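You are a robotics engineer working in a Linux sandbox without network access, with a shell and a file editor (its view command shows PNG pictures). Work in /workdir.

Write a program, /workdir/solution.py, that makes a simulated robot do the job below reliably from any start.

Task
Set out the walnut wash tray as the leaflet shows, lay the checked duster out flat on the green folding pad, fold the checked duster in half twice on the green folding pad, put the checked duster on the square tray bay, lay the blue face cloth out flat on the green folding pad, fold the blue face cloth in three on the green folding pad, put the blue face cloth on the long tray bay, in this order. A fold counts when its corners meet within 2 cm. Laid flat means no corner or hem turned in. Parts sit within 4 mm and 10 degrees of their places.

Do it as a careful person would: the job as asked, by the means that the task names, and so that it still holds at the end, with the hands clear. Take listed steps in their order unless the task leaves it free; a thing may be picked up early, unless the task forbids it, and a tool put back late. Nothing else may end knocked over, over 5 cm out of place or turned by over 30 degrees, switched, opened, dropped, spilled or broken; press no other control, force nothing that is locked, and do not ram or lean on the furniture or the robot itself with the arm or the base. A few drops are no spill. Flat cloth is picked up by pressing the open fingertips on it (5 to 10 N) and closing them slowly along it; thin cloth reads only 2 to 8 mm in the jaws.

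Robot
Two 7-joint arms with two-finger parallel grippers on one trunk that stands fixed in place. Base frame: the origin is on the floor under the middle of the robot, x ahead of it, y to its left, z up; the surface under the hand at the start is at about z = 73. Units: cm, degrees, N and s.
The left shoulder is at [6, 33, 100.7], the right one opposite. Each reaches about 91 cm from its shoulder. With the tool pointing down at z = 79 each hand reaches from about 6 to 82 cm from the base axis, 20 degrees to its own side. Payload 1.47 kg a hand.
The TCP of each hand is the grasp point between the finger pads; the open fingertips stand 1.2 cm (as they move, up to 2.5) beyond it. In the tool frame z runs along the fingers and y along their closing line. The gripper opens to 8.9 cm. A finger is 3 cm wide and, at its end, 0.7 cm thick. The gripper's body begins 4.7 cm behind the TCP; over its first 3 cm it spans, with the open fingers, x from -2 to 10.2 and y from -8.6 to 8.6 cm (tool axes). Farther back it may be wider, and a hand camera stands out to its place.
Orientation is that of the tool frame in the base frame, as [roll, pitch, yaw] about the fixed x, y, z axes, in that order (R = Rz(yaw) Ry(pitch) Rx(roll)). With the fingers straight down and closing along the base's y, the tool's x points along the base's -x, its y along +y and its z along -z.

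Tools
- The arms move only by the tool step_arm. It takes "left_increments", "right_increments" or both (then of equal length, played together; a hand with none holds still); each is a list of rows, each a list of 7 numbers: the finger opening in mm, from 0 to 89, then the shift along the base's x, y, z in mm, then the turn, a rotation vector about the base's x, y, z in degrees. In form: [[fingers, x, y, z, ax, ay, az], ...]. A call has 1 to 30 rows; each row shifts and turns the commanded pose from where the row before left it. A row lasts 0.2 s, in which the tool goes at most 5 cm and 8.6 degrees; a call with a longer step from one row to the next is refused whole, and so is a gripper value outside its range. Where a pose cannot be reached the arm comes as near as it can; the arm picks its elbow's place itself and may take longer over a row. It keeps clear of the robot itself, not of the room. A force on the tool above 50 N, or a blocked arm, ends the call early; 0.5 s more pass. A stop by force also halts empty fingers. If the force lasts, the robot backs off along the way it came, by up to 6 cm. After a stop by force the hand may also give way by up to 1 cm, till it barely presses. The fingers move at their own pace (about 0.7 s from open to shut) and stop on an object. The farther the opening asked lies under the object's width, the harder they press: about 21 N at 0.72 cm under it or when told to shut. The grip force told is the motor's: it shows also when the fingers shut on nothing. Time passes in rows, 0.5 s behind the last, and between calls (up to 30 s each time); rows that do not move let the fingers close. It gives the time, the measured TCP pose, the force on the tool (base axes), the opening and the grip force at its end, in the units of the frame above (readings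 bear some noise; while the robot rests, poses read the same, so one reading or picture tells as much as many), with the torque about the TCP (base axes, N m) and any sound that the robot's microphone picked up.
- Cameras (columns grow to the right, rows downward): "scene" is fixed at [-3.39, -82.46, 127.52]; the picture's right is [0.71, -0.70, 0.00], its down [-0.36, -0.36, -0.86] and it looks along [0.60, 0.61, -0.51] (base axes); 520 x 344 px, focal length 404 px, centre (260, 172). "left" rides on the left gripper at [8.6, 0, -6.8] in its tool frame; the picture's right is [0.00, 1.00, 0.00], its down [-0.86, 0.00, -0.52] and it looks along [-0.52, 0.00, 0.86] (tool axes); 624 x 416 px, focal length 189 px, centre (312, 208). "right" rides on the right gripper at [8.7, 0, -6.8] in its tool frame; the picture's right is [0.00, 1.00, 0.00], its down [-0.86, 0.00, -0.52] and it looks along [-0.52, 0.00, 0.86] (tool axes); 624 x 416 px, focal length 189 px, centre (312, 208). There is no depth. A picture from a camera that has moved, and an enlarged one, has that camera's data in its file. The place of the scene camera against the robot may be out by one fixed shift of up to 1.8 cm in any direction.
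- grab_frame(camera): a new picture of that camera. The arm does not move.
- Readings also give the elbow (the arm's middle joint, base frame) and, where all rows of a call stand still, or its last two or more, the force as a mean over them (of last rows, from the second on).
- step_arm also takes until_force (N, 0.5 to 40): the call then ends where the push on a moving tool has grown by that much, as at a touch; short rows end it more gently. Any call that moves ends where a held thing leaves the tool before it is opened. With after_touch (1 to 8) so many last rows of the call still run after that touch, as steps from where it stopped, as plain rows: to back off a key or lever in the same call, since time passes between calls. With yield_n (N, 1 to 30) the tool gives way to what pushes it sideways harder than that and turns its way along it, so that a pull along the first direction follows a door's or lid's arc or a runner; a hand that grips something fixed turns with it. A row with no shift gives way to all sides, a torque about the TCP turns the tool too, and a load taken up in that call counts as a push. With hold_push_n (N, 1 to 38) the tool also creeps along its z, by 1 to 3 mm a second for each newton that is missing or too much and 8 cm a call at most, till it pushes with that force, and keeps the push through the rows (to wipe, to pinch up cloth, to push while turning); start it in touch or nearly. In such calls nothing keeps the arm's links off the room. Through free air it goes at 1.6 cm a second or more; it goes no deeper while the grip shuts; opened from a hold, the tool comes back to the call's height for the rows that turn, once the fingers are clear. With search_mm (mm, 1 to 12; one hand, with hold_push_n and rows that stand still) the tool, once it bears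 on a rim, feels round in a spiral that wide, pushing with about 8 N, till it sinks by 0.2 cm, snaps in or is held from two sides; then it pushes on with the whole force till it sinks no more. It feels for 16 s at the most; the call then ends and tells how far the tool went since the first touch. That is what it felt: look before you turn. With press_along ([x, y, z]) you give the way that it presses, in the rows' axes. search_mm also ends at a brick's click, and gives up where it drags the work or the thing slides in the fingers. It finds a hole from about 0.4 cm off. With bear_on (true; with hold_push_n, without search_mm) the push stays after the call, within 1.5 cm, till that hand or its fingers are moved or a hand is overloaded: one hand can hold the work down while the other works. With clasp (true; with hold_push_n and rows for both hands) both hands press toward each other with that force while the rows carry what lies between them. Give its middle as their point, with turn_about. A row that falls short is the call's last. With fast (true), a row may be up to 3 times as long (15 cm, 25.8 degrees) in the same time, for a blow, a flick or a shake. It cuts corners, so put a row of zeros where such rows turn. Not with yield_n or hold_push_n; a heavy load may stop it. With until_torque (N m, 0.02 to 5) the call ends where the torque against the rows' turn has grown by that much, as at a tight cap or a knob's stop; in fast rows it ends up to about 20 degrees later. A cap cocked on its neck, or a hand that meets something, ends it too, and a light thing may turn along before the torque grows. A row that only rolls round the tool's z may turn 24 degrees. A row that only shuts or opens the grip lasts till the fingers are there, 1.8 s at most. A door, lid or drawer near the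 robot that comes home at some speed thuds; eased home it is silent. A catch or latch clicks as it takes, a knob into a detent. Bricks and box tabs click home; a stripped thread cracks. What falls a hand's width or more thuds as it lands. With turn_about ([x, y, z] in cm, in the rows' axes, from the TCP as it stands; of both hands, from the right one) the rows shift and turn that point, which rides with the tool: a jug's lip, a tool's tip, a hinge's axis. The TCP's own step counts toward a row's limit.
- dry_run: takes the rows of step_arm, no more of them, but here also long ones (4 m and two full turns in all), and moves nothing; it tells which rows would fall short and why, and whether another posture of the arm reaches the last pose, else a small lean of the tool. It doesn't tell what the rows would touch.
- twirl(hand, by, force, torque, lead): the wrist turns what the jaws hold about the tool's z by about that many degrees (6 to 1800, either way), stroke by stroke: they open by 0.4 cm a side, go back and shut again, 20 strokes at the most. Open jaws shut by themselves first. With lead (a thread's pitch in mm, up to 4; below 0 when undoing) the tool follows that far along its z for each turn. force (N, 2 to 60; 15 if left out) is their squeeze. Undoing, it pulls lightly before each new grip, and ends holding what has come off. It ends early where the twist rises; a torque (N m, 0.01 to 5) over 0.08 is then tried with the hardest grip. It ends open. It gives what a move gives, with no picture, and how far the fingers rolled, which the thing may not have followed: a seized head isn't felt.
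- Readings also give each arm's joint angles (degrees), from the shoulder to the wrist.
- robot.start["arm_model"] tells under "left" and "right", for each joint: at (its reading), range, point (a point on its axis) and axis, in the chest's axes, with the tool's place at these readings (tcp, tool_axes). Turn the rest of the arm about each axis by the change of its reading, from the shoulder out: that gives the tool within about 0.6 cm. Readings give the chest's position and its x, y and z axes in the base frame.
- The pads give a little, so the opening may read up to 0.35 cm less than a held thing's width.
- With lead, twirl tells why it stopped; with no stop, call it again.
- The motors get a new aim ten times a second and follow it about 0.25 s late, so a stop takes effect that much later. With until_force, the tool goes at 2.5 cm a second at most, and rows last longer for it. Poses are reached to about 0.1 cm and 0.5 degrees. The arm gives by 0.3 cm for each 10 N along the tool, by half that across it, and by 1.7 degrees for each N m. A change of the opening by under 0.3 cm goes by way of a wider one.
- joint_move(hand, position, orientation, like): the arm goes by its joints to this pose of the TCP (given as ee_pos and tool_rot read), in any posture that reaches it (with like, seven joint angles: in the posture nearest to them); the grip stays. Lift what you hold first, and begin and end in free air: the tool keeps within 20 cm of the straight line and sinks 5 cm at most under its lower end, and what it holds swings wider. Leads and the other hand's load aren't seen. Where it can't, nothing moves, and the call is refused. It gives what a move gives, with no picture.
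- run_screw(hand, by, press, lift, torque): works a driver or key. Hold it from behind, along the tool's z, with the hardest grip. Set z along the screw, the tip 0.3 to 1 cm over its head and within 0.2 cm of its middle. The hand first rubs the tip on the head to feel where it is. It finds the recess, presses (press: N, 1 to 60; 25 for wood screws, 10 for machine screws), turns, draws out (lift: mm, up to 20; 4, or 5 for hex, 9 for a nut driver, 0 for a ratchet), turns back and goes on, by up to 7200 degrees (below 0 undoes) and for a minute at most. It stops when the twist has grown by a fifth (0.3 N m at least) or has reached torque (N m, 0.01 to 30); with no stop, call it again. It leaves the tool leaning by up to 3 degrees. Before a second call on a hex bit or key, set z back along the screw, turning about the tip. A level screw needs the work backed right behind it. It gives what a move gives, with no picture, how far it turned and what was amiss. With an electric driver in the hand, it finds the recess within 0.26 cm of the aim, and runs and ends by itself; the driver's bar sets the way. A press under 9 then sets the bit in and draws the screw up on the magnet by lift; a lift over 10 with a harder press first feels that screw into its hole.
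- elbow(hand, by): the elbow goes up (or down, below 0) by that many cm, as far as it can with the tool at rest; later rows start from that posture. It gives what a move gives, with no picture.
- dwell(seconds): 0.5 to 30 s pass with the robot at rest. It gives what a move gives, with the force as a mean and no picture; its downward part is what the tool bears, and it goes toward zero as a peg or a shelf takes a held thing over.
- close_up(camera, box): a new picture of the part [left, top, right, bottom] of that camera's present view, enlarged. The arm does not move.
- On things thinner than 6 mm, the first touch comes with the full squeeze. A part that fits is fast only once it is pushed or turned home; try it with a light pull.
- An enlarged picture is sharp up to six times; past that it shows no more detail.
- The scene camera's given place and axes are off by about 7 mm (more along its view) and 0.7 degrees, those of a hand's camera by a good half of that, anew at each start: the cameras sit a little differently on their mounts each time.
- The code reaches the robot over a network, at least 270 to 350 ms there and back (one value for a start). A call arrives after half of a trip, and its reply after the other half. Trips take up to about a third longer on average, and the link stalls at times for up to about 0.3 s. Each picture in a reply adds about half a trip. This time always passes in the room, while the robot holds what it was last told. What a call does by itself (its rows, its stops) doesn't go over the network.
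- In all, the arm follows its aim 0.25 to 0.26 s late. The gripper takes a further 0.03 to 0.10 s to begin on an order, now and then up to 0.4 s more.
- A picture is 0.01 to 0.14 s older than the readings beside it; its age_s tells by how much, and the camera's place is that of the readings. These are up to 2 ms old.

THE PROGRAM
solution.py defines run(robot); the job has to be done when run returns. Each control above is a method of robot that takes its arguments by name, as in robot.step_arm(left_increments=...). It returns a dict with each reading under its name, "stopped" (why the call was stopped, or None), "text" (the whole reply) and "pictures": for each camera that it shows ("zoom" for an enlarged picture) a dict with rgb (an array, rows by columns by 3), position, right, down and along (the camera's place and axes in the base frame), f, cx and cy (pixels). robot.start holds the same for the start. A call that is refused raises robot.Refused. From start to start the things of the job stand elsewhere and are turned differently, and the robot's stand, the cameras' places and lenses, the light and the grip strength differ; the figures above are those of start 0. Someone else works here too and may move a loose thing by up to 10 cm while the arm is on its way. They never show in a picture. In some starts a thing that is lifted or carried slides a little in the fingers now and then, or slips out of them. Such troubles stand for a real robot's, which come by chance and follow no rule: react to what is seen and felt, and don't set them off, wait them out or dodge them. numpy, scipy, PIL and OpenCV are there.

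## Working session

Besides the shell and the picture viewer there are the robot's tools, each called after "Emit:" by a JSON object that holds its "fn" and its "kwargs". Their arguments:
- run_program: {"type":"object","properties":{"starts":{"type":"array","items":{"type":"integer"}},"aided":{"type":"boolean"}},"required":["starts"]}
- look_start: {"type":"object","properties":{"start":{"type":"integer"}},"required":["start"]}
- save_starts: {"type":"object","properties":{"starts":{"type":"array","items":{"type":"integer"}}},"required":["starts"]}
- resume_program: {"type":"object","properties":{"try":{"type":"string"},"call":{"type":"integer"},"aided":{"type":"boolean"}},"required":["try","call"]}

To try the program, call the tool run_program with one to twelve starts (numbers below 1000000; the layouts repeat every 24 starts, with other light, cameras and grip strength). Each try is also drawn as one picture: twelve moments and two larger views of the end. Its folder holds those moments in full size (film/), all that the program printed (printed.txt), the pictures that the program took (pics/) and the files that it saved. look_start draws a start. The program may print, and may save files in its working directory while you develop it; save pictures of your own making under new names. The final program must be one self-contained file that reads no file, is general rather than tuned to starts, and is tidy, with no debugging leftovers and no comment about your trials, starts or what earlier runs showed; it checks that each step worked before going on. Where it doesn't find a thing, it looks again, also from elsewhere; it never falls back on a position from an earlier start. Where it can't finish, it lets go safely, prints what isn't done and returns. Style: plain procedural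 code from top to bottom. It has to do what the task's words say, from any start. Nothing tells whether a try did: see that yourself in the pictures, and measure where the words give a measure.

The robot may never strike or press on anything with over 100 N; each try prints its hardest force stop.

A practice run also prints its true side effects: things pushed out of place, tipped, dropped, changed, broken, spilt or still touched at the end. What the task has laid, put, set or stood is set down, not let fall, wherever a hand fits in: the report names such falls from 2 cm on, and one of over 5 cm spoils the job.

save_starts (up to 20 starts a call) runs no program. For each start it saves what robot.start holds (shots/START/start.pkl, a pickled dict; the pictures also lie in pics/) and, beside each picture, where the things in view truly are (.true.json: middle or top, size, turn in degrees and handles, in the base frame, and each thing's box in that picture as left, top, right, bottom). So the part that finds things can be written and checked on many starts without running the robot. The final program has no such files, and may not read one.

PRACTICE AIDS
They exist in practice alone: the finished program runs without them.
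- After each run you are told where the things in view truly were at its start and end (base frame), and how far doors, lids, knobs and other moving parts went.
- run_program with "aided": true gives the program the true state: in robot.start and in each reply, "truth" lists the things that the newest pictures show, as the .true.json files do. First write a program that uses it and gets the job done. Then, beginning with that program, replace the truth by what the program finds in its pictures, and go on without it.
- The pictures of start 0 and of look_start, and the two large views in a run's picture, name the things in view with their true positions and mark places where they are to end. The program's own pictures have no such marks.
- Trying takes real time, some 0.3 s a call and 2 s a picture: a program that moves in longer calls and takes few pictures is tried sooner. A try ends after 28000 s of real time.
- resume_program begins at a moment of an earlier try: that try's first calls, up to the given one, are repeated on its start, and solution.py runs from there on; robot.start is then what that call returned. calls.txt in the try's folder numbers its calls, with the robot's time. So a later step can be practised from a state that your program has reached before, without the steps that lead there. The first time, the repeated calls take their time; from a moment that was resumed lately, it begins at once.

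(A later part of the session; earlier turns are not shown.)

View /workdir/dev/m.png

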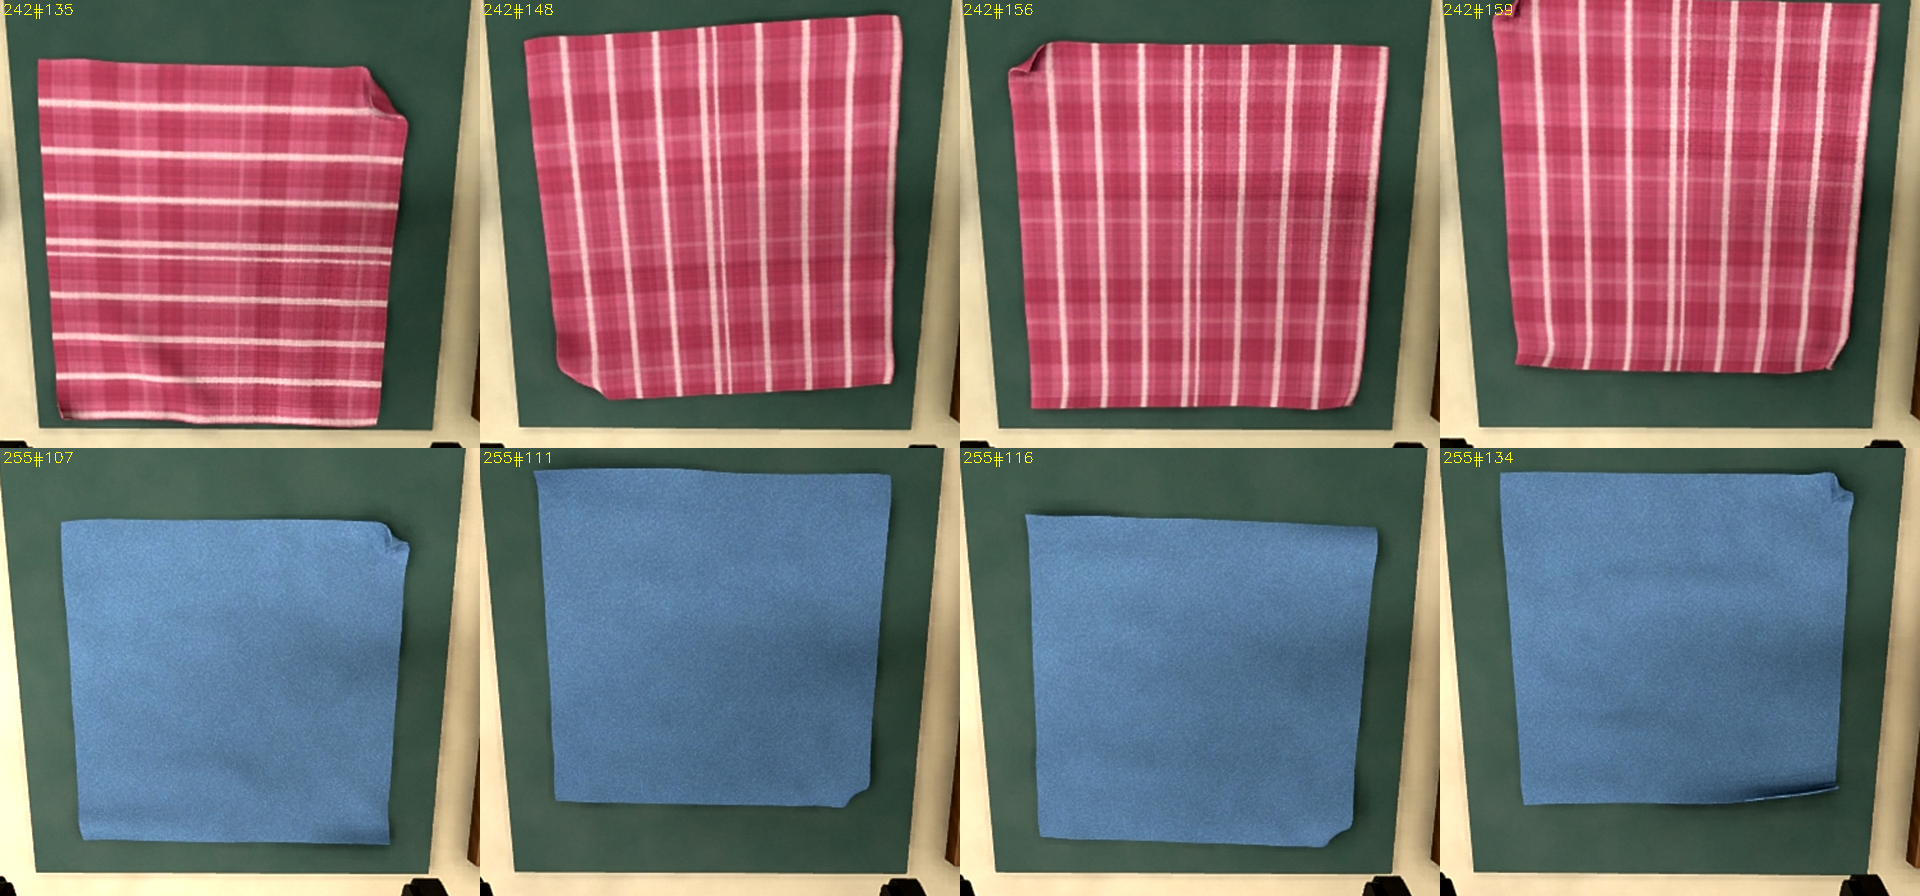

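```bash
cd /workdir; wc -l src/*.py; cat src/a_base.py
```

```text
   459 src/a_base.py
   556 src/b_tray.py
   711 src/c_cloth.py
    86 src/d_job.py
   116 src/x_exp1.py
    16 src/x_exp10.py
    53 src/x_exp11.py
    39 src/x_exp2.py
    39 src/x_exp3.py
    48 src/x_exp4.py
    44 src/x_exp5.py
    54 src/x_exp6.py
    48 src/x_exp7.py
    56 src/x_exp8.py
    44 src/x_exp9.py
     8 src/x_grip.py
    23 src/x_head.py
    25 src/x_noise.py
    11 src/x_tray.py
    18 src/y_dev.py
  2454 total
import itertools
import math
import re
from collections import namedtuple
import time, pickle  # DEV

import cv2
import numpy as np
from scipy.ndimage import gaussian_filter1d, map_coordinates
from scipy.optimize import least_squares
from scipy.spatial.transform import Rotation

# Lengths are in cm, angles in degrees, jaw openings in mm.
HANDS = ('left', 'right')
SIDE = {'left': 1, 'right': -1}
OTHER = {'left': 'right', 'right': 'left'}
OUTWARD = {'left': 270, 'right': 90}        # yaw at which a hand's camera is on its outer side
FINGERS_DOWN = np.diag([-1.0, 1.0, -1.0])
CAMERA_PLACE = np.array([8.6, 0.0, -6.8])   # in the tool frame
TIP = 2.5                                   # the fingertips stand this far beyond the TCP
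SHORTEST, LONGEST = 19.0, 62.5              # the arm's stretch from shoulder to wrist
TABLE_Z = 73.0
PAD_Z = 73.3
PAD_HALF = 17.0
PAD_COLOUR = np.array([72.0, 88.0, 80.0])   # every picture is balanced so that the pad has this colour
UP = np.array([0.0, 0.0, 1.0])
AHEAD, LEFT = np.eye(2)

state = {}


class Trouble(Exception):
    """A step did not work."""


def log(*a):  # DEV
    open('log.txt', 'a').write(f"{state['reading']['clock']:.0f}s #{state['npic']} " + ' '.join(str(np.round(x, 2).tolist()) if isinstance(x, (np.ndarray, float)) else str(x) for x in a) + '\n')  # DEV
def tell(tag):  # DEV
    r = state['reading']; log(f"[{tag}] rt={time.time()-state['t0']:.0f} L{r['left_ee_pos']} w{r['left_width']} R{r['right_ee_pos']} w{r['right_width']}")  # DEV
def truth(name):  # DEV
    t = state.get('truth', {}).get(name); return np.array([*t['centre'], t['yaw'], t['tilt']]) if t and 'centre' in t else np.zeros(5)  # DEV
# ---------------------------------------------------------------- geometry

def unit(v):
    return np.asarray(v, float) / max(np.linalg.norm(v), 1e-9)


def norm(v):
    return float(np.linalg.norm(v))


def cross(a, b):
    return a[..., 0] * b[..., 1] - a[..., 1] * b[..., 0]


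def left_of(v):
    return np.array([-v[1], v[0]])


def heading(v):
    return math.degrees(math.atan2(v[1], v[0]))


def direction(angle):
    return np.array([math.cos(math.radians(angle)), math.sin(math.radians(angle))])


def at(xy, z):
    return np.array([xy[0], xy[1], z], float)


def nearest_turn(angle, to, period):
    return to + (angle - to + period / 2) % period - period / 2


# ---------------------------------------------------------------- moving the arms
# An attitude is (yaw, lean x, lean y): the tool is turned by the yaw, which is counted on
# through the wrist's range, and its fingertips are then swung towards the lean's direction.

def tool_axes(attitude):
    lean = Rotation.from_rotvec([attitude[2], -attitude[1], 0], degrees=True)
    return (lean * Rotation.from_euler('z', attitude[0], degrees=True)).as_matrix() @ FINGERS_DOWN


def keep(reply):
    if 'left_ee_pos' in reply:
        state['reading'] = reply
    state['replies'].append({k: v for k, v in reply.items() if k != 'pictures'})  # DEV
    state.setdefault('truth', {}).update({t['name']: t for t in reply.get('truth') or []})  # DEV
    state['npic'] += len(reply.get('pictures') or {})  # DEV
    return reply


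def place(hand):
    return np.array(state['reading'][hand + '_ee_pos'], float)


def axes(hand):
    return Rotation.from_euler('xyz', state['reading'][hand + '_tool_rot'], degrees=True).as_matrix()


def jaws(hand):
    return state['reading'][hand + '_width']


def bearing(hand, point):
    return heading(np.asarray(point)[:2] - state['shoulder'][hand][:2])


def attitude_of(hand):
    """The measured attitude, with the yaw that the wrist's last joint tells."""
    fingers = axes(hand)[:, 2]
    lean = unit(fingers[:2]) * math.degrees(math.acos(np.clip(-fingers[2], -1, 1)))
    turned = Rotation.from_rotvec([-lean[1], lean[0], 0], degrees=True).as_matrix() @ axes(hand) @ FINGERS_DOWN
    wrist = bearing(hand, place(hand)) + 180 + SIDE[hand] * state['reading'][hand + '_joint angles'][6]
    return np.array([nearest_turn(heading(turned[:, 0]), wrist, 360), *lean])


def begin(robot):
    state.clear()
    state.update(robot=robot, reading=robot.start)
    state.update(t0=time.time(), replies=[], npic=0); keep(robot.start)  # DEV
    model, chest = robot.start['arm_model'], np.array(robot.start['chest position'])
    state['shoulder'] = {hand: chest + model[hand]['point'][0] for hand in HANDS}
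    state['attitude'] = {hand: attitude_of(hand) for hand in HANDS}
    state['grip'] = {hand: 89 for hand in HANDS}
    state['aim'] = {hand: place(hand) for hand in HANDS}
    state['mount'] = {hand: np.zeros(7) for hand in HANDS}
    state['gain'] = {hand: np.ones(3) for hand in HANDS}


def stretch(hand, point, attitude):
    """How far the wrist is from the shoulder."""
    fingers = tool_axes(attitude)[:, 2]
    wrist = np.asarray(point) - 24.7 * fingers - state['shoulder'][hand]
    along = wrist @ fingers
    return math.hypot(along, norm(wrist - along * fingers) - 7.6)


def in_reach(hand, point, attitude):
    return SHORTEST < stretch(hand, point, attitude) < LONGEST


def in_range(hand, point, yaw):
    """Whether the wrist can be turned to the yaw there."""
    return abs(yaw - bearing(hand, point) - 180) < 165


def leaned_to_reach(hand, point, attitude):
    """The attitude, leaned away from the shoulder or towards it as far as the point needs."""
    away = np.r_[0, direction(bearing(hand, point))] * (1 if stretch(hand, point, attitude) > 40 else -1)
    for lean in range(0, 80, 2):
        if in_reach(hand, point, attitude + lean * away):
            return attitude + lean * away
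    return attitude


def goal(point=None, yaw=None, lean=None, grip=None):
    """Where a hand is to go; what is left out stays as it is."""
    return point, yaw, lean, grip


def waypoints(legs, hands):
    """One pose and opening for each row. A leg maps hands to goals, and may give
    'step' (cm a row), 'rows' (the least number) and 'ease' (the jaws move along with the rows)."""
    now = {h: np.r_[aim(h), state['attitude'][h], state['grip'][h]] for h in hands}
    points = []
    for leg in legs:
        ends, count = {}, leg.get('rows', 1)
        for h in hands:
            end = now[h].copy()
            for part, value in zip((slice(0, 3), 3, slice(4, 6), 6), leg.get(h, goal())):
                if value is not None:
                    end[part] = value
            end[3:6] = leaned_to_reach(h, end[:3], end[3:6])
            turn = norm(end[3:6] - now[h][3:6])
            count = max(count, math.ceil(norm(end[:3] - now[h][:3]) / leg.get('step', 4.5)), math.ceil(turn / 8))
            ends[h] = end
        for i in range(1, count + 1):
            points.append({h: now[h] + (ends[h] - now[h]) * i / count for h in hands})
            if not leg.get('ease'):
                for h in hands:
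                    points[-1][h][6] = ends[h][6]
        now = ends
    return points


def aim(hand):
    """The commanded place, which the measured one scatters about by a millimetre."""
    off = state['aim'][hand] - place(hand)
    return place(hand) + 0.7 * off * (abs(off) < 0.25)


def increments(points, hands):
    """The rows that lead through the waypoints, and the waypoint that each row belongs to."""
    now = {h: (aim(h), axes(h)) for h in hands}
    rows, owners = {h: [] for h in hands}, []
    for i, point in enumerate(points):
        steps = {}
        for h in hands:
            after = point[h][:3], tool_axes(point[h][3:6])
            turn = Rotation.from_matrix(after[1] @ now[h][1].T).as_rotvec(degrees=True)
            steps[h], now[h] = np.r_[10 * (after[0] - now[h][0]), turn], after
        parts = max(1, *(math.ceil(max(norm(s[:3]) / 49.5, norm(s[3:]) / 8.55)) for s in steps.values()))
        for h in hands:
            rows[h] += [[float(np.clip(point[h][6], 0, 89)), *(steps[h] / parts).tolist()]] * parts
        owners += [i] * parts
    return {h + '_increments': rows[h][:30] for h in hands}, owners[:31]


def move(*legs, **options):
    """Runs the legs. Returns True if a touch that was asked for ended them."""
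    hands = [h for h in HANDS if any(h in leg for leg in legs)]
    points = waypoints(legs, hands)
    while points:
        rows, owners = increments(points, hands)
        reply = keep(state['robot'].step_arm(**rows, **options))
        early = re.search(r'row (\d+)', reply['text'])
        done = min(int(early.group(1)) if early else 30, len(owners))
        last = points[owners[done - 1]]
        for h in hands:
            state['aim'][h], state['attitude'][h], state['grip'][h] = last[h][:3], last[h][3:6], last[h][6]
        stopped = reply['stopped']
        if early and not stopped: log('early', reply['text'][early.start():][:90].split('\n')[0])  # DEV
        if stopped and ('as was asked' in stopped or 'it sank' in stopped):
            return True
        if stopped and ('held' in state or 'left the tool' not in stopped):
            for h in hands:
                state['attitude'][h] = attitude_of(h)
            raise Trouble(stopped)
        points = points[owners[done - 1] + 1:] if early or done == len(owners) else points[owners[done]:]
    if 'hold_push_n' not in options:
        for h in hands:
            off = Rotation.from_matrix(axes(h) @ tool_axes(last[h][3:6]).T).magnitude()
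            if norm(place(h) - last[h][:3]) > 2 or math.degrees(off) > 8:
                state['attitude'][h] = attitude_of(h)
                log('short', h, last[h], place(h), state['attitude'][h], state['reading'][h + '_joint angles'])  # DEV
                raise Trouble('the %s hand did not get there' % h)
    return False


def tidy_posture(hand, slack=40):
    """Brings the elbow up over the line from shoulder to hand, if the arm can."""
    side, angle = SIDE[hand], bearing(hand, place(hand))
    joints = state['reading'][hand + '_joint angles']
    if abs(joints[2]) < slack and abs(joints[4]) < 90:
        return
    like = [-side * angle, 0, 0, 120, 0, 60, side * (state['attitude'][hand][0] - angle - 180)]
    try:
        keep(state['robot'].joint_move(hand=hand, position=place(hand).tolist(), like=[float(a) for a in like],
                                       orientation=list(state['reading'][hand + '_tool_rot'])))
    except state['robot'].Refused:
        return
    state['attitude'][hand] = attitude_of(hand)
    log('tidied', hand, joints, state['reading'][hand + '_joint angles'])  # DEV


def yaw_to_close_along(hand, point, closing, prefer):
    """The yaw, within the wrist's range, at which the jaws close along that direction."""
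    middle = bearing(hand, point) + 180
    yaw = nearest_turn(heading(closing) + 90, prefer, 180)
    return yaw - 180 * np.sign(yaw - middle) if abs(yaw - middle) > 168 else yaw


def park(hand):
    """A goal that keeps the hand high up and to its own side of the pad."""
    pad = state['pad']
    return goal([min(pad[0] - 5, 40), pad[1] + 33 * SIDE[hand], 104], OUTWARD[hand], (0, 0), 89)


# ---------------------------------------------------------------- cameras

def project(pic, points):
    d = np.asarray(points, float) - pic['position']
    depth = d @ pic['along']
    return np.stack([pic['cx'] + pic['f'] * (d @ pic['right']) / depth,
                     pic['cy'] + pic['f'] * (d @ pic['down']) / depth], -1)


def rays(pic, pixels):
    pixels = np.asarray(pixels, float)
    return pic['along'] + ((pixels[..., :1] - pic['cx']) * pic['right']
                           + (pixels[..., 1:] - pic['cy']) * pic['down']) / pic['f']


def on_plane(pic, pixels, z):
    d = rays(pic, pixels)
    return (pic['position'] + d * (z - pic['position'][2]) / d[..., 2:])[..., :2]


def triangulate(pics, pixels):
    a, b = np.zeros((3, 3)), np.zeros(3)
    for pic, pixel in zip(pics, pixels):
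        d = unit(rays(pic, pixel))
        across = np.eye(3) - np.outer(d, d)
        a += across
        b += across @ pic['position']
    return np.linalg.solve(a, b)


def remounted(pic, mount):
    """The picture with its camera shifted, turned and refocused by the mount's seven errors."""
    frame = np.stack([pic['right'], pic['down'], pic['along']], 1)
    right, down, along = (frame @ Rotation.from_rotvec(mount[3:6], degrees=True).as_matrix()).T
    return dict(pic, position=pic['position'] + frame @ mount[:3], right=right, down=down, along=along,
                f=pic['f'] * (1 + mount[6] / 100))


def develop(hand, pic):
    pic = dict(pic, **{key: np.array(pic[key], float) for key in ('position', 'right', 'down', 'along')})
    pic['rgb'] = (np.asarray(pic['rgb']) * state['gain'][hand]).astype(np.float32)
    return remounted(pic, state['mount'][hand])


def picture(hand):
    return develop(hand, keep(state['robot'].grab_frame(camera=hand))['pictures'][hand])


def close_up(hand, point, half):
    """An enlarged picture that takes in so many cm above and below the point."""
    frame = axes(hand)
    view = dict(position=place(hand) + frame @ CAMERA_PLACE, right=frame[:, 1], down=frame @ [-0.856, 0, -0.517],
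                along=frame @ [-0.517, 0, 0.856], f=189.3, cx=312, cy=208)
    rows = min(half * view['f'] / ((np.asarray(point) - view['position']) @ view['along']), 207)
    size = np.array([1.5 * rows, rows])
    middle = np.clip(project(view, point), size, [624, 416] - size)
    box = [int(v) for v in np.r_[middle - size, middle + size]]
    return develop(hand, keep(state['robot'].close_up(camera=hand, box=box))['pictures']['zoom'])


def viewpoint(point, height, yaw, tip=20):
    """A goal with the camera straight over the point; tip swings the fingers towards the camera's side."""
    lean = -tip * direction(yaw)
    return goal(np.asarray(point) + height * UP - tool_axes([yaw, *lean]) @ CAMERA_PLACE, yaw, lean, 89)


def sample(pic, image, points):
    """The image's values where the points appear; not a number outside the picture."""
    pixels = project(pic, points) - 0.5
    return map_coordinates(image, [pixels[..., 1], pixels[..., 0]], order=1, cval=np.nan)


def hues(pic, blur=0.8):
    """How much redder and how much bluer than green each pixel is (logarithms), and its green."""
    rgb = cv2.GaussianBlur(pic['rgb'], (0, 0), blur) + 2
    return np.log(rgb[..., 0] / rgb[..., 1]), np.log(rgb[..., 2] / rgb[..., 1]), rgb[..., 1]


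def patches(mask, least):
    """The connected parts of the mask that have so many pixels, largest first."""
    count, labels, stats, _ = cv2.connectedComponentsWithStats(mask.astype(np.uint8))
    order = 1 + np.argsort(-stats[1:, cv2.CC_STAT_AREA])
    return [labels == i for i in order if stats[i, cv2.CC_STAT_AREA] >= least]


def border(mask):
    lines = cv2.findContours(mask.astype(np.uint8), cv2.RETR_EXTERNAL, cv2.CHAIN_APPROX_NONE)[0]
    return max(lines, key=len)[:, 0] + 0.5


def all_pixels(pic):
    rows, columns = pic['rgb'].shape[:2]
    return np.stack(np.meshgrid(np.arange(columns), np.arange(rows)), -1) + 0.5


# ---------------------------------------------------------------- the pad, and the cameras' mounts

def rough_pad(pic):
    """Middle and turn of the dark green square in the picture, or None."""
    red, blue, green = hues(pic, 1.5)
    bright = (green > np.percentile(green, 70)) & (pic['rgb'].max(2) < 250)
    if not bright.any():
        return None
    red, blue, green = red - np.median(red[bright]), blue - np.median(blue[bright]), green / np.median(green[bright])
    for patch in patches((abs(red + 0.27) < 0.13) & (abs(blue - 0.05) < 0.1) & (green > 0.2) & (green < 0.7), 1500):
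        middle, size, turn = cv2.minAreaRect(on_plane(pic, border(patch), PAD_Z).astype(np.float32))
        if max(abs(size[0] - 2 * PAD_HALF), abs(size[1] - 2 * PAD_HALF)) < 4:
            return np.array([*middle, nearest_turn(turn, 0, 90)])
    return None


def pad_edges(pad):
    """Points along the pad's four edges, and their outward normals."""
    normals = np.repeat([direction(pad[2] + 90 * k) for k in range(4)], 40, 0)
    along = np.tile(np.linspace(-16, 16, 40), 4)[:, None]
    return pad[:2] + PAD_HALF * normals + along * normals[:, ::-1] * [-1, 1], normals


def pad_edge_pixels(pic, pad, reach):
    """Where the pad gives way to the table near each edge point, and at which points this is seen."""
    points, normals = pad_edges(pad)
    lines = points[:, None] + normals[:, None] * np.arange(-reach, reach, 0.04)[:, None]
    lines = np.dstack([lines, np.full(lines.shape[:2], PAD_Z)])
    red, green = sample(pic, pic['rgb'][..., 0], lines), sample(pic, pic['rgb'][..., 1], lines)
    inside, outside = red[:, :3].mean(1), red[:, -3:].mean(1)
    seen = np.nonzero((green[:, :3].mean(1) > 1.1 * inside) & (inside > 25) & (outside > 1.8 * inside)
                      & (green[:, -3:].mean(1) > 0.8 * outside))[0]
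    half, red, pixels = (inside + outside)[seen] / 2, red[seen], project(pic, lines[seen])
    row, i = np.arange(len(seen)), np.argmax(red > half[:, None], 1).clip(1)
    part = ((half - red[row, i - 1]) / np.maximum(red[row, i] - red[row, i - 1], 1e-3)).clip(0, 1)
    return pixels[row, i - 1] + (pixels[row, i] - pixels[row, i - 1]) * part[:, None], seen


def fit_mount(pics, pad):
    """The mount errors and the pad's place that best explain the pad's edges in the pictures."""
    fit = np.r_[np.zeros(7), pad, PAD_Z]
    for reach in (1.8, 0.9, 0.7):
        found = [pad_edge_pixels(remounted(pic, fit[:7]), fit[7:10], reach) for pic in pics]

        def misfit(x):
            points, normals = pad_edges(x[7:10])
            gaps = [((on_plane(remounted(pic, x[:7]), pixels, x[10]) - points[seen]) * normals[seen]).sum(1)
                    for pic, (pixels, seen) in zip(pics, found)]
            return np.r_[np.concatenate(gaps) / 0.03, x[:6] / 0.5, x[6] / 2, (x[10] - PAD_Z) / 0.1]

        result = least_squares(misfit, fit, loss='soft_l1')
        fit = result.x
    log('mount', fit, [len(s) for _, s in found], float(np.median(abs(result.fun)) * 0.03))  # DEV
    if min(len(seen) for _, seen in found) < 40 or np.median(abs(result.fun)) > 3:
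        raise Trouble('the edges of the pad are not clear')
    return fit[:7], fit[7:10]


def find_pad(hand):
    """Looks down on the table from several places until the pad shows."""
    for x, y in ((42, 0), (42, 15), (42, -15), (32, 0), (52, 0)):
        move({hand: viewpoint([x, y, PAD_Z], 38, OUTWARD[hand], 15)})
        pad = rough_pad(picture(hand))
        if pad is not None:
            return pad
    raise Trouble('the green pad was not found')


def calibrate(hand):
    """Balances the hand camera's colours on the pad, and finds its mount errors from three views of it."""
    pad, side, pics = state['pad'], SIDE[hand], []
    for shift, height, yaw, tip in (((0, 3 * side), 36, OUTWARD[hand], 15), ((8, 0), 25, 180, -5),
                                    ((0, -3 * side), 32, 360 - OUTWARD[hand], 30)):
        move({hand: viewpoint(at(pad[:2] + shift, PAD_Z), height, yaw, tip)})
        pics.append(picture(hand))
    grid = np.array([at(pad[:2] + [x, y], PAD_Z) for x in range(-10, 11, 2) for y in range(-10, 11, 2)])
    gain = PAD_COLOUR / [np.nanmedian(sample(pics[0], pics[0]['rgb'][..., k], grid)) for k in range(3)]
    pics = [dict(pic, rgb=(pic['rgb'] * gain).astype(np.float32)) for pic in pics]
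    state['mount'][hand], state['pad'] = fit_mount(pics, pad)
    state['gain'][hand] = gain


def get_ready():
    """Finds the pad and calibrates both hand cameras on it."""
    move({h: goal([38, 38 * SIDE[h], 104], lean=(0, 0), grip=89) for h in HANDS})
    move({h: goal(yaw=OUTWARD[h]) for h in HANDS})
    for hand in HANDS:
        tidy_posture(hand)
    state['pad'] = find_pad('left')
    for hand in HANDS:
        calibrate(hand)
        move({hand: park(hand)})
```

```bash
cd /workdir; cat src/d_job.py; cat src/y_dev.py
```

```text
# ---------------------------------------------------------------- the job

# heap: where from the pad it is looked for first; shortest, longest: bounds of the folded cloth's four sides, in rising order.
Folding = namedtuple('Folding', 'heap fold put bay shortest longest least_area')
FOLDINGS = {
    DUSTER: Folding((2, 26), fold_in_four, draw_into_square_bay, SQUARE_BAY, [13.0] * 4, [15.2] * 4, 183),
    FACE_CLOTH: Folding((14, 30), fold_in_three, sling_into_long_bay, LONG_BAY, [7.3, 7.3, 23, 23], [9.2, 9.2, 27, 27], 190),
}


def untidiness(cloth, line):
    """By how many cm the outline is worse than that of a folded cloth whose corners meet."""
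    folding, quad = FOLDINGS[cloth], quadrangle(line)
    sides = np.sort(side_lengths(quad))
    return max(*(folding.shortest - sides), *(sides - folding.longest), corner_gaps(line, quad).max() - 1.3,
               (folding.least_area - area(line)) / 20)


def overhang(line, bay):
    local = placed(np.r_[0, 0, -state['tray'][2]], line - state['tray'][:2])
    return max((bay[::2] - local).max(), (local - bay[1::2]).max())


def fold_and_put_away(cloth):
    """Lays the cloth flat, folds it and puts it on its bay, and begins again when one of these comes out badly.
    Returns what is amiss in the end, or None."""
    folding, look = FOLDINGS[cloth], FOLDINGS[cloth].heap
    state['begun'] = state['reading']['clock']
    for allowance in itertools.count(0, 0.2):
        line = lay_flat(cloth, find_cloth(cloth, look))
        look = 0, 0
        try:
            log('FOLD', cloth)  # DEV
            folding.fold(cloth, line)
            line = find_cloth(cloth)
            log('FOLDED', float(untidiness(cloth, line))); scene(at(line.mean(0), 74), 9 if cloth == DUSTER else 11)  # DEV
            if untidiness(cloth, line) > allowance and time_used() < 1:
                continue
            find_tray()
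            short = folding.put(cloth, line) or 0
            look = bay_middle(folding.bay) - state['pad'][:2]
            line = look_at(cloth, bay_middle(folding.bay), 74.2, 16)
            if line is None:
                raise Trouble('the %s is not seen on its bay' % cloth)
            untidy, outside = untidiness(cloth, line), overhang(line, folding.bay) - 1
            log('PUT', float(untidy), float(outside), float(short)); move({'right': park('right')}); scene(at(line.mean(0), 74.5), 9 if cloth == DUSTER else 11)  # DEV
            if max(untidy - 0.3, outside - short) < allowance or time_used() > 1:
                return 'the corners of the %s do not meet' % cloth if untidy > 1 else 'the %s sticks out of its bay' % cloth if outside > 1 else None
        except Trouble as trouble:
            log('TROUBLE', trouble)  # DEV
            put_down_anyhow()


def check_tray():
    """Looks whether the parts are still in their places, and sets back any that is not."""
    state.update(heaps=[], loose=[name for name in PARTS if name != DISH])
    find_tray()
    seen = survey('right', placed(state['tray'], (9, 7)), 100)[1]
    log('check', [(name.split()[0], name in seen and (state['parts'][name][:2] - placed(state['tray'], PARTS[name].place)).round(1).tolist()) for name in state['loose']])  # DEV
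    for name in list(state['loose']):
        if name not in seen or norm(state['parts'][name][:2] - placed(state['tray'], PARTS[name].place)) > 0.6:
            set_out_part(name)


def run(robot):
    begin(robot)
    to_do = ['the wash tray', *FOLDINGS]
    try:
        get_ready()
        set_out_tray()
        to_do.pop(0)
        tell('tray')  # DEV
        for cloth in FOLDINGS:
            amiss = fold_and_put_away(cloth)
            if amiss:
                print('Not done:', amiss)
            to_do.pop(0)
        check_tray()
    except (Trouble, robot.Refused) as trouble:
        print('Stopped:', trouble, '- not done:', ', '.join(to_do or ['the last check of the tray']))
    except Exception:  # DEV
        import traceback; log(traceback.format_exc()[-900:])  # DEV
    lift_clear(HANDS)
    tell('end'); pickle.dump(state['replies'], open('log.pkl', 'wb'))  # DEV


def peek(hands=('left',)):
    for h in hands: close_up(h, place(h)+2*axes(h)[:,2], 4.5)


def view(half=15):
    """test only: the scene camera's view of the low hands"""
    pic=state['robot'].start['pictures']['scene']; pic={k:np.array(v,float) for k,v in pic.items() if k in('position','right','down','along','f','cx','cy')}
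    low=[place(h) for h in HANDS if state['grip'][h]<5] or [place('right')]
    p=np.mean(low,0); p[2]=(p[2]+73)/2; c=project(pic,p); r=half*pic['f']/((p-pic['position'])@pic['along']); sz=np.array([1.5*r,r]); c=np.clip(c,sz,[520,344]-sz)
    keep(state['robot'].close_up(camera='scene',box=[int(v) for v in np.r_[c-sz,c+sz]]))


def scene(p,half):
    pic=state['robot'].start['pictures']['scene']; pic={k:np.array(v,float) for k,v in pic.items() if k in('position','right','down','along','f','cx','cy')}
    c=project(pic,p); r=half*pic['f']/((p-pic['position'])@pic['along']); sz=np.array([1.5*r,r]); c=np.clip(c,sz,[520,344]-sz)
    keep(state['robot'].close_up(camera='scene',box=[int(v) for v in np.r_[c-sz,c+sz]]))
```

```bash
cd /workdir; sed -n 1,330p src/c_cloth.py
```

```text
# ---------------------------------------------------------------- seeing cloth

DUSTER, FACE_CLOTH = 'checked duster', 'blue face cloth'
CLOTH_SIZE = {DUSTER: 28.0, FACE_CLOTH: 26.0}
FLAT_SIDES = {DUSTER: (27.6, 27.8), FACE_CLOTH: (24.7, 25.7)}
CLOTH_Z = PAD_Z + 0.2
BITE = 3.2      # so much of a hem is taken between the jaws
LEAD = 1.5 * AHEAD
PATIENCE = 900  # s


def cloth_mask(pic, cloth, where=True):
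    red, blue, green = hues(pic)
    if cloth == DUSTER:
        mask = (red > 0.12) & (blue > 0.02 - 0.25 * red) & (red > blue)
    else:
        mask = (blue > 0.1) & (red < -0.1) & (red > -0.4 - 2 * blue)
    mask &= (pic['rgb'].max(2) > 35) & where
    found = patches(cv2.morphologyEx(mask.astype(np.uint8), cv2.MORPH_CLOSE, np.ones((5, 5), np.uint8)), 150)
    return found[0] if found else None


def outline(pic, cloth, z=CLOTH_Z):
    """The cloth's outline on the table, anticlockwise with a point every millimetre, or None."""
    ground = on_plane(pic, all_pixels(pic), z) - state['pad'][:2]
    mask = cloth_mask(pic, cloth, (abs(ground[..., 0] - 3) < 28) & (abs(ground[..., 1]) < 60))
    if mask is None:
        return None
    line = gaussian_filter1d(on_plane(pic, border(mask), z), 1.0, axis=0, mode='wrap')
    if cross(line, np.roll(line, -1, 0)).sum() < 0:
        line = line[::-1]
    line = np.vstack([line, line[:1]])
    run = np.r_[0, np.cumsum(np.linalg.norm(np.diff(line, axis=0), axis=1))]
    return np.stack([np.interp(np.arange(0, run[-1], 0.1), run, line[:, k]) for k in range(2)], 1)


def area(line):
    return cross(line, np.roll(line, -1, 0)).sum() / 2


def straight_line(points):
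    """A point on the best line through the points, its direction, and their scatter about it."""
    middle = points.mean(0)
    _, spread, ways = np.linalg.svd(points - middle, full_matrices=False)
    return middle, ways[0], spread[1] / math.sqrt(len(points))


def corners(line):
    """The outline's convex corners, each with a 'flaw' that is small for a true corner of the cloth."""
    count, found = len(line), []
    before, after = line - np.roll(line, 15, 0), np.roll(line, -15, 0) - line
    turn = np.degrees(np.arctan2(cross(before, after), (before * after).sum(1)))
    for i in np.nonzero(turn > 40)[0]:
        if turn[i] < turn[(i + np.arange(-15, 16)) % count].max():
            continue
        (m0, back, r0), (m1, on, r1) = [straight_line(line[(i + way * np.arange(5, 35)) % count]) for way in (-1, 1)]
        back, on = back * np.sign(back @ (m0 - line[i])), on * np.sign(on @ (m1 - line[i]))
        if abs(cross(back, on)) < 0.3:
            continue
        point = m0 + back * cross(m1 - m0, on) / cross(back, on)
        angle = math.degrees(math.acos(back @ on))
        flaw = abs(angle - 90) / 20 + max(r0, r1) / 0.12 + norm(point - line[i]) / 0.6
        found.append(dict(index=i, point=point, back=back, on=on, angle=angle, flaw=flaw))
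    return found


def quadrangle(line):
    """The four corners, anticlockwise, in which the outline's straightened sides meet."""
    box = cv2.boxPoints(cv2.minAreaRect(line.astype(np.float32))).astype(float)
    if area(box) < 0:
        box = box[::-1]
    ends = [int(np.argmin(np.linalg.norm(line - corner, axis=1))) for corner in box]
    sides = []
    for first, last in zip(ends, np.roll(ends, -1)):
        count = (last - first) % len(line)
        if count < 20:
            return box
        sides.append(straight_line(line[(first + np.arange(count // 10, count - count // 10)) % len(line)]))
    points = []
    for (m0, d0, _), (m1, d1, _) in zip(sides[-1:] + sides[:-1], sides):
        if abs(cross(d0, d1)) < 0.5:
            return box
        points.append(m0 + d0 * cross(m1 - m0, d1) / cross(d0, d1))
    return np.array(points)


def side_lengths(quad):
    return np.linalg.norm(np.roll(quad, -1, 0) - quad, axis=1)


def corner_gaps(line, quad):
    return np.array([np.linalg.norm(line - corner, axis=1).min() for corner in quad])


def hems(quad):
    """Each side's two ends and its outward normal."""
    return [(np.array([first, last]), -left_of(unit(last - first))) for first, last in zip(quad, np.roll(quad, -1, 0))]


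def hem_facing(quad, way):
    return max(hems(quad), key=lambda hem: hem[1] @ way)


def depth_in(line, point):
    return cv2.pointPolygonTest(line.astype(np.float32), (float(point[0]), float(point[1])), True)


def time_used():
    """The share that has passed of the time that is spent on bettering one cloth."""
    return (state['reading']['clock'] - state['begun']) / PATIENCE


def work_place():
    return np.array([max(state['pad'][0], 42), state['pad'][1]])


def look_at(cloth, point, z=CLOTH_Z, half=21):
    """Both hands draw back, and the cloth's outline is taken from over the point."""
    hand = 'left' if point[1] > state['pad'][1] - 15 else 'right'
    view = viewpoint(at(point - 2 * AHEAD, PAD_Z), 15 + 1.1 * half, 180)
    move({hand: goal(at(place(hand), view[0][2])), OTHER[hand]: park(OTHER[hand])}, {hand: view})
    for h in HANDS:
        tidy_posture(h, 80)
    line = outline(close_up(hand, at(point, PAD_Z), half), cloth, z)
    if line is not None:  # DEV
        q = quadrangle(line); p = state['pad'][:2]; log('LOOK area', round(area(line)), 'sides', side_lengths(q).round(1), 'gaps', corner_gaps(line, q).round(1), 'mid', (q.mean(0) - p).round(1), 'K', [(*(k['point'] - p).round().astype(int).tolist(), round(k['angle']), round(float(k['flaw']), 1)) for k in corners(line)])  # DEV
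        t = state['truth'].get(cloth)  # DEV
        if t: log('TRUE', (np.array(t['corners']) - at(p, PAD_Z)).round(1), 'top', round(t['top_z'] - PAD_Z, 1))  # DEV
    return line


def find_cloth(cloth, shift=(0, 0)):
    """The cloth's outline from straight above. It is looked for first at the shift from the pad, then all over the table."""
    for shift in (shift, (2, 26), (16, 30), (0, 0), (-4, -32), (18, 0), (4, 48)):
        point = state['pad'][:2] + shift
        for _ in range(3):
            line = look_at(cloth, point)
            if line is None or area(line) < 40:
                break
            if abs(line - point).max() < 19:
                return line
            point = (line.min(0) + line.max(0)) / 2
        else:
            return line
    raise Trouble('the %s was not found' % cloth)


# ---------------------------------------------------------------- handling cloth

def holds_cloth(*hands):
    return all(jaws(hand) > 0.07 for hand in hands)


def tips(hand, point, height, yaw, lean=(0, 0), slant=0):
    """A goal with the fingertips so high over the point. The hand slants across its closing line as asked, or as its reach needs."""
    poses = []
    for extra in sorted(range(-56, 57, 2), key=lambda extra: abs(extra - slant)):
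        attitude = np.r_[yaw, lean + extra * direction(yaw)]
        frame = tool_axes(attitude)
        poses.append((at(point, PAD_Z + height + 1.5 * abs(frame[2, 0])) - TIP * frame[:, 2], attitude))
        if stretch(hand, *poses[-1]) < LONGEST:
            break
    tcp, attitude = min(poses, key=lambda pose: stretch(hand, *pose))
    return goal(tcp, yaw, attitude[1:])


def with_grip(goals, grip):
    return {hand: (*rest, grip) for hand, (*rest, _) in goals.items()}


def shifted(shift, hands=HANDS):
    return {hand: goal(aim(hand) + shift) for hand in hands}


def approach(pose, opening):
    """Brings the fingertips just over the cloth. pose(height) gives the hands' goals. If two hands must turn far, the left goes first."""
    high = with_grip(pose(17), opening)
    for hand in HANDS:
        if hand not in high and state['grip'][hand] > 5 and norm(place(hand) - park(hand)[0]) > 5:
            move({hand: park(hand)})
    if len(high) > 1 and sum(abs(high[h][1] - OUTWARD[h]) for h in HANDS) > 60:
        move({**high, 'right': goal([high['right'][0][0], *place('right')[1:]], min(high['right'][1], 270))})
    else:
        move(high)
    for hand in high:
        tidy_posture(hand)
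    move(high, pose(7), pose(0.7))


def scooping(goals, opening, outward, depth):
    """The goals for jaws that are open at an edge, whose outward normal is given for each hand: the inner finger stands
    at the goal, on cloth that is so deep, and the hand is tipped so that the outer finger scrapes the pad."""
    tilt = math.asin(min(10 * depth / max(opening, 1), 0.15))
    return {h: goal(point + at(outward[h] * (opening / 20 + TIP * math.sin(tilt)), TIP * (math.cos(tilt) - 1)),
                    yaw, lean - math.degrees(tilt) * outward[h], opening) for h, (point, yaw, lean, _) in goals.items() if h in outward}


def pinch(pose, opening, outward=None, depth=0, push=7):
    """Presses the open fingertips on the cloth and closes them along it; a hand that catches nothing tries again.
    At an edge the inner finger stays put, while the outer one sweeps in."""
    hands = list(pose(0))
    for wider, push in ((0, push), (7, 9), (14, 9)):
        sweep = {h: outward[h] if outward and (depth or not wider) else np.zeros(2) for h in hands}
        approach(lambda height: scooping(pose(height), opening + wider, sweep, depth), opening + wider)
        gaps = np.linspace(opening + wider, 0, int((opening + wider) / 3.4) + 1)[1:]
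        move({**shifted(0, hands), 'rows': 3}, *[scooping(pose(0.7), gap, sweep, depth) for gap in gaps], {'rows': 1}, hold_push_n=push)
        tell('pinched')  # DEV
        hands = [h for h in hands if not holds_cloth(h)]
        if not hands:
            return
        log('MISS', hands)  # DEV
        move(shifted(2 * UP, hands))
    raise Trouble('the cloth was not caught')


def splay_for(span):
    """How far each of two hands has to lean outward when their fingertips are so close."""
    return 2.9 * (15 + 5 * any(flip % 360 for flip in state['flip'].values()) - span)


def abreast(middle, height, span, angle=90, lean=(0, 0), splay=0):
    """Goals for both hands side by side, the left hand at that angle from the right one; with no span, for the right alone."""
    way, splay = direction(angle), max(splay, splay_for(span)) if span else 0
    return {h: tips(h, middle + SIDE[h] * span / 2 * way, height, OUTWARD[h] + angle - 90 + state['flip'][h],
                    np.asarray(lean) - SIDE[h] * splay * way) for h in (HANDS if span else ['right'])}


def stand_abreast(ends, prefer=90, flip=360):
    """The middle, span and angle for a hand at each end. A wrist that is short of range is turned on by the flip."""
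    middle, span, angle = np.mean(ends, 0), norm(ends[1] - ends[0]), nearest_turn(heading(ends[1] - ends[0]), prefer, 180)
    state['flip'] = {}
    for h in HANDS:
        point, yaw = middle + SIDE[h] * span / 2 * direction(angle), OUTWARD[h] + angle - 90
        state['flip'][h] = next((-SIDE[h] * by for by in (0, flip) if in_range(h, point, yaw - SIDE[h] * by)), -SIDE[h] * 180)
    return middle, span, angle


def draw_down(pose, end, ahead, hang, drag=3):
    """Legs that lay hanging cloth down by drawing it along. pose(place, height) gives the hands' goals."""
    return [pose(end - (hang + drag + 2) * ahead, hang + 4), {**pose(end - (hang + drag) * ahead, hang + 0.5), 'step': 2.5},
            {**pose(end - 2 * ahead, 2.5), 'step': 3}]


def let_go(hands, ahead, opening=45):
    """Opens the jaws while the hands go on a little, so that the rear fingers leave the cloth in place, and lifts them."""
    move({**with_grip(shifted(at(ahead * opening / 25, 0), hands), opening), 'rows': 5, 'ease': True},
         shifted(at(ahead * opening / 25, 9), hands))


def shake(hands):
    move(*[shifted(at(shift * AHEAD, 0), hands) for shift in (2.2, -2.2, 2.2, -2.2, 0)], {'rows': 5})


def shake_out(hand):
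    """Jerks the hand up and down and to and fro, to loosen a tangle."""
    jerks = [(0, -100), (0, 100)] * 2 + [(60, 0), (-120, 0), (120, 0), (-120, 0), (60, 0)] + [(0, 0)] * 8
    keep(state['robot'].step_arm(fast=True, **{hand + '_increments': [[0, x, 0, z, 0, 0, 0] for x, z in jerks]}))


def draw_taut():
    """The hands go apart until the hem between them is straight. Returns the span at which to hold it."""
    if not holds_cloth(*HANDS):
        raise Trouble('a corner slipped')
    move({**{h: goal(place(h) + [0, 4 * SIDE[h], 0]) for h in HANDS}, 'rows': 13}, until_force=2.5)
    tell('taut')  # DEV
    return norm(place('left') - place('right')) - 0.6


def move_anyhow(*legs):
    try:
        move(*legs)
    except Trouble:
        pass


def lift_clear(hands):
    move_anyhow({**{h: goal(grip=89 if place(h)[2] > 82 else 35) for h in hands}, 'rows': 4})
    move_anyhow({h: goal(at(place(h), max(place(h)[2], 90))) for h in hands})
    for hand in hands:
        move_anyhow({hand: park(hand)})
        tidy_posture(hand)


def put_down_anyhow():
    """After a mishap: lowers whatever cloth is held, onto the pad if it hangs high, lets go and lifts the hands clear."""
    holders = [h for h in HANDS if state['grip'][h] < 5 and holds_cloth(h)]
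    if any(place(h)[2] > 86 for h in holders):
        if len(holders) == 1:
            lift_clear([OTHER[holders[0]]])
        middle, span = work_place(), 20 * (len(holders) - 1)
        move_anyhow({h: goal(at(place(h), max(place(h)[2], 104))) for h in holders},
                    *[{h: tips(h, middle + [x, SIDE[h] * span / 2], height, OUTWARD[h]) for h in holders} for x, height in ((-10, 28), (8, 2))])
    if holders:
        move_anyhow({h: goal(at(place(h), min(place(h)[2], 78.5))) for h in holders})
    lift_clear(HANDS)


# ---------------------------------------------------------------- laying cloth out flat

def hanging_place():
    return np.array([min(state['pad'][0] - 3, 42), state['pad'][1], 122.0])


def inward(hand, lean):
    return 0, -SIDE[hand] * lean


def against_tray(line):
    return line[:, 1].min() < state['tray'][1] + TRAY_HALF + 1.7


def spot_clear_of_walls(line):
    """Where a cloth in or against the tray can be pinched without catching a wall or meeting a part."""
    spots = [placed(state['tray'], (x, y)) for y in range(-10, 34) for x in range(-12, -3 if y < 24 else 16)
             if min(abs(y - wall) for wall in (SQUARE_BAY[2], TRAY_HALF)) > 4.5]
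    return max(spots, key=lambda spot: depth_in(line, spot))


def pick_up_heap(line):
    """A hand takes the heap, if it can near its outermost lobe, and holds it up over the pad. Returns that hand."""
    pad, hand = state['pad'][:2], 'left' if line[:, 1].mean() > state['pad'][1] - 15 else 'right'
    reach = np.linalg.norm(line - line.mean(0), axis=1) - 100 * (line[:, 0] < max(pad[0] - PAD_HALF, 27))
    lobe = line[np.argmax(reach)]
    way = unit(line[np.linalg.norm(line - lobe, axis=1) < 6].mean(0) - lobe)
    spot, opening = lobe + 4 * way, 60
    yaw = yaw_to_close_along(hand, spot, left_of(way), 180 + 45 * SIDE[hand])
    if spot[1] < state['tray'][1] + TRAY_HALF + 8:
        spot, opening, yaw = spot_clear_of_walls(line), 45, 180
```

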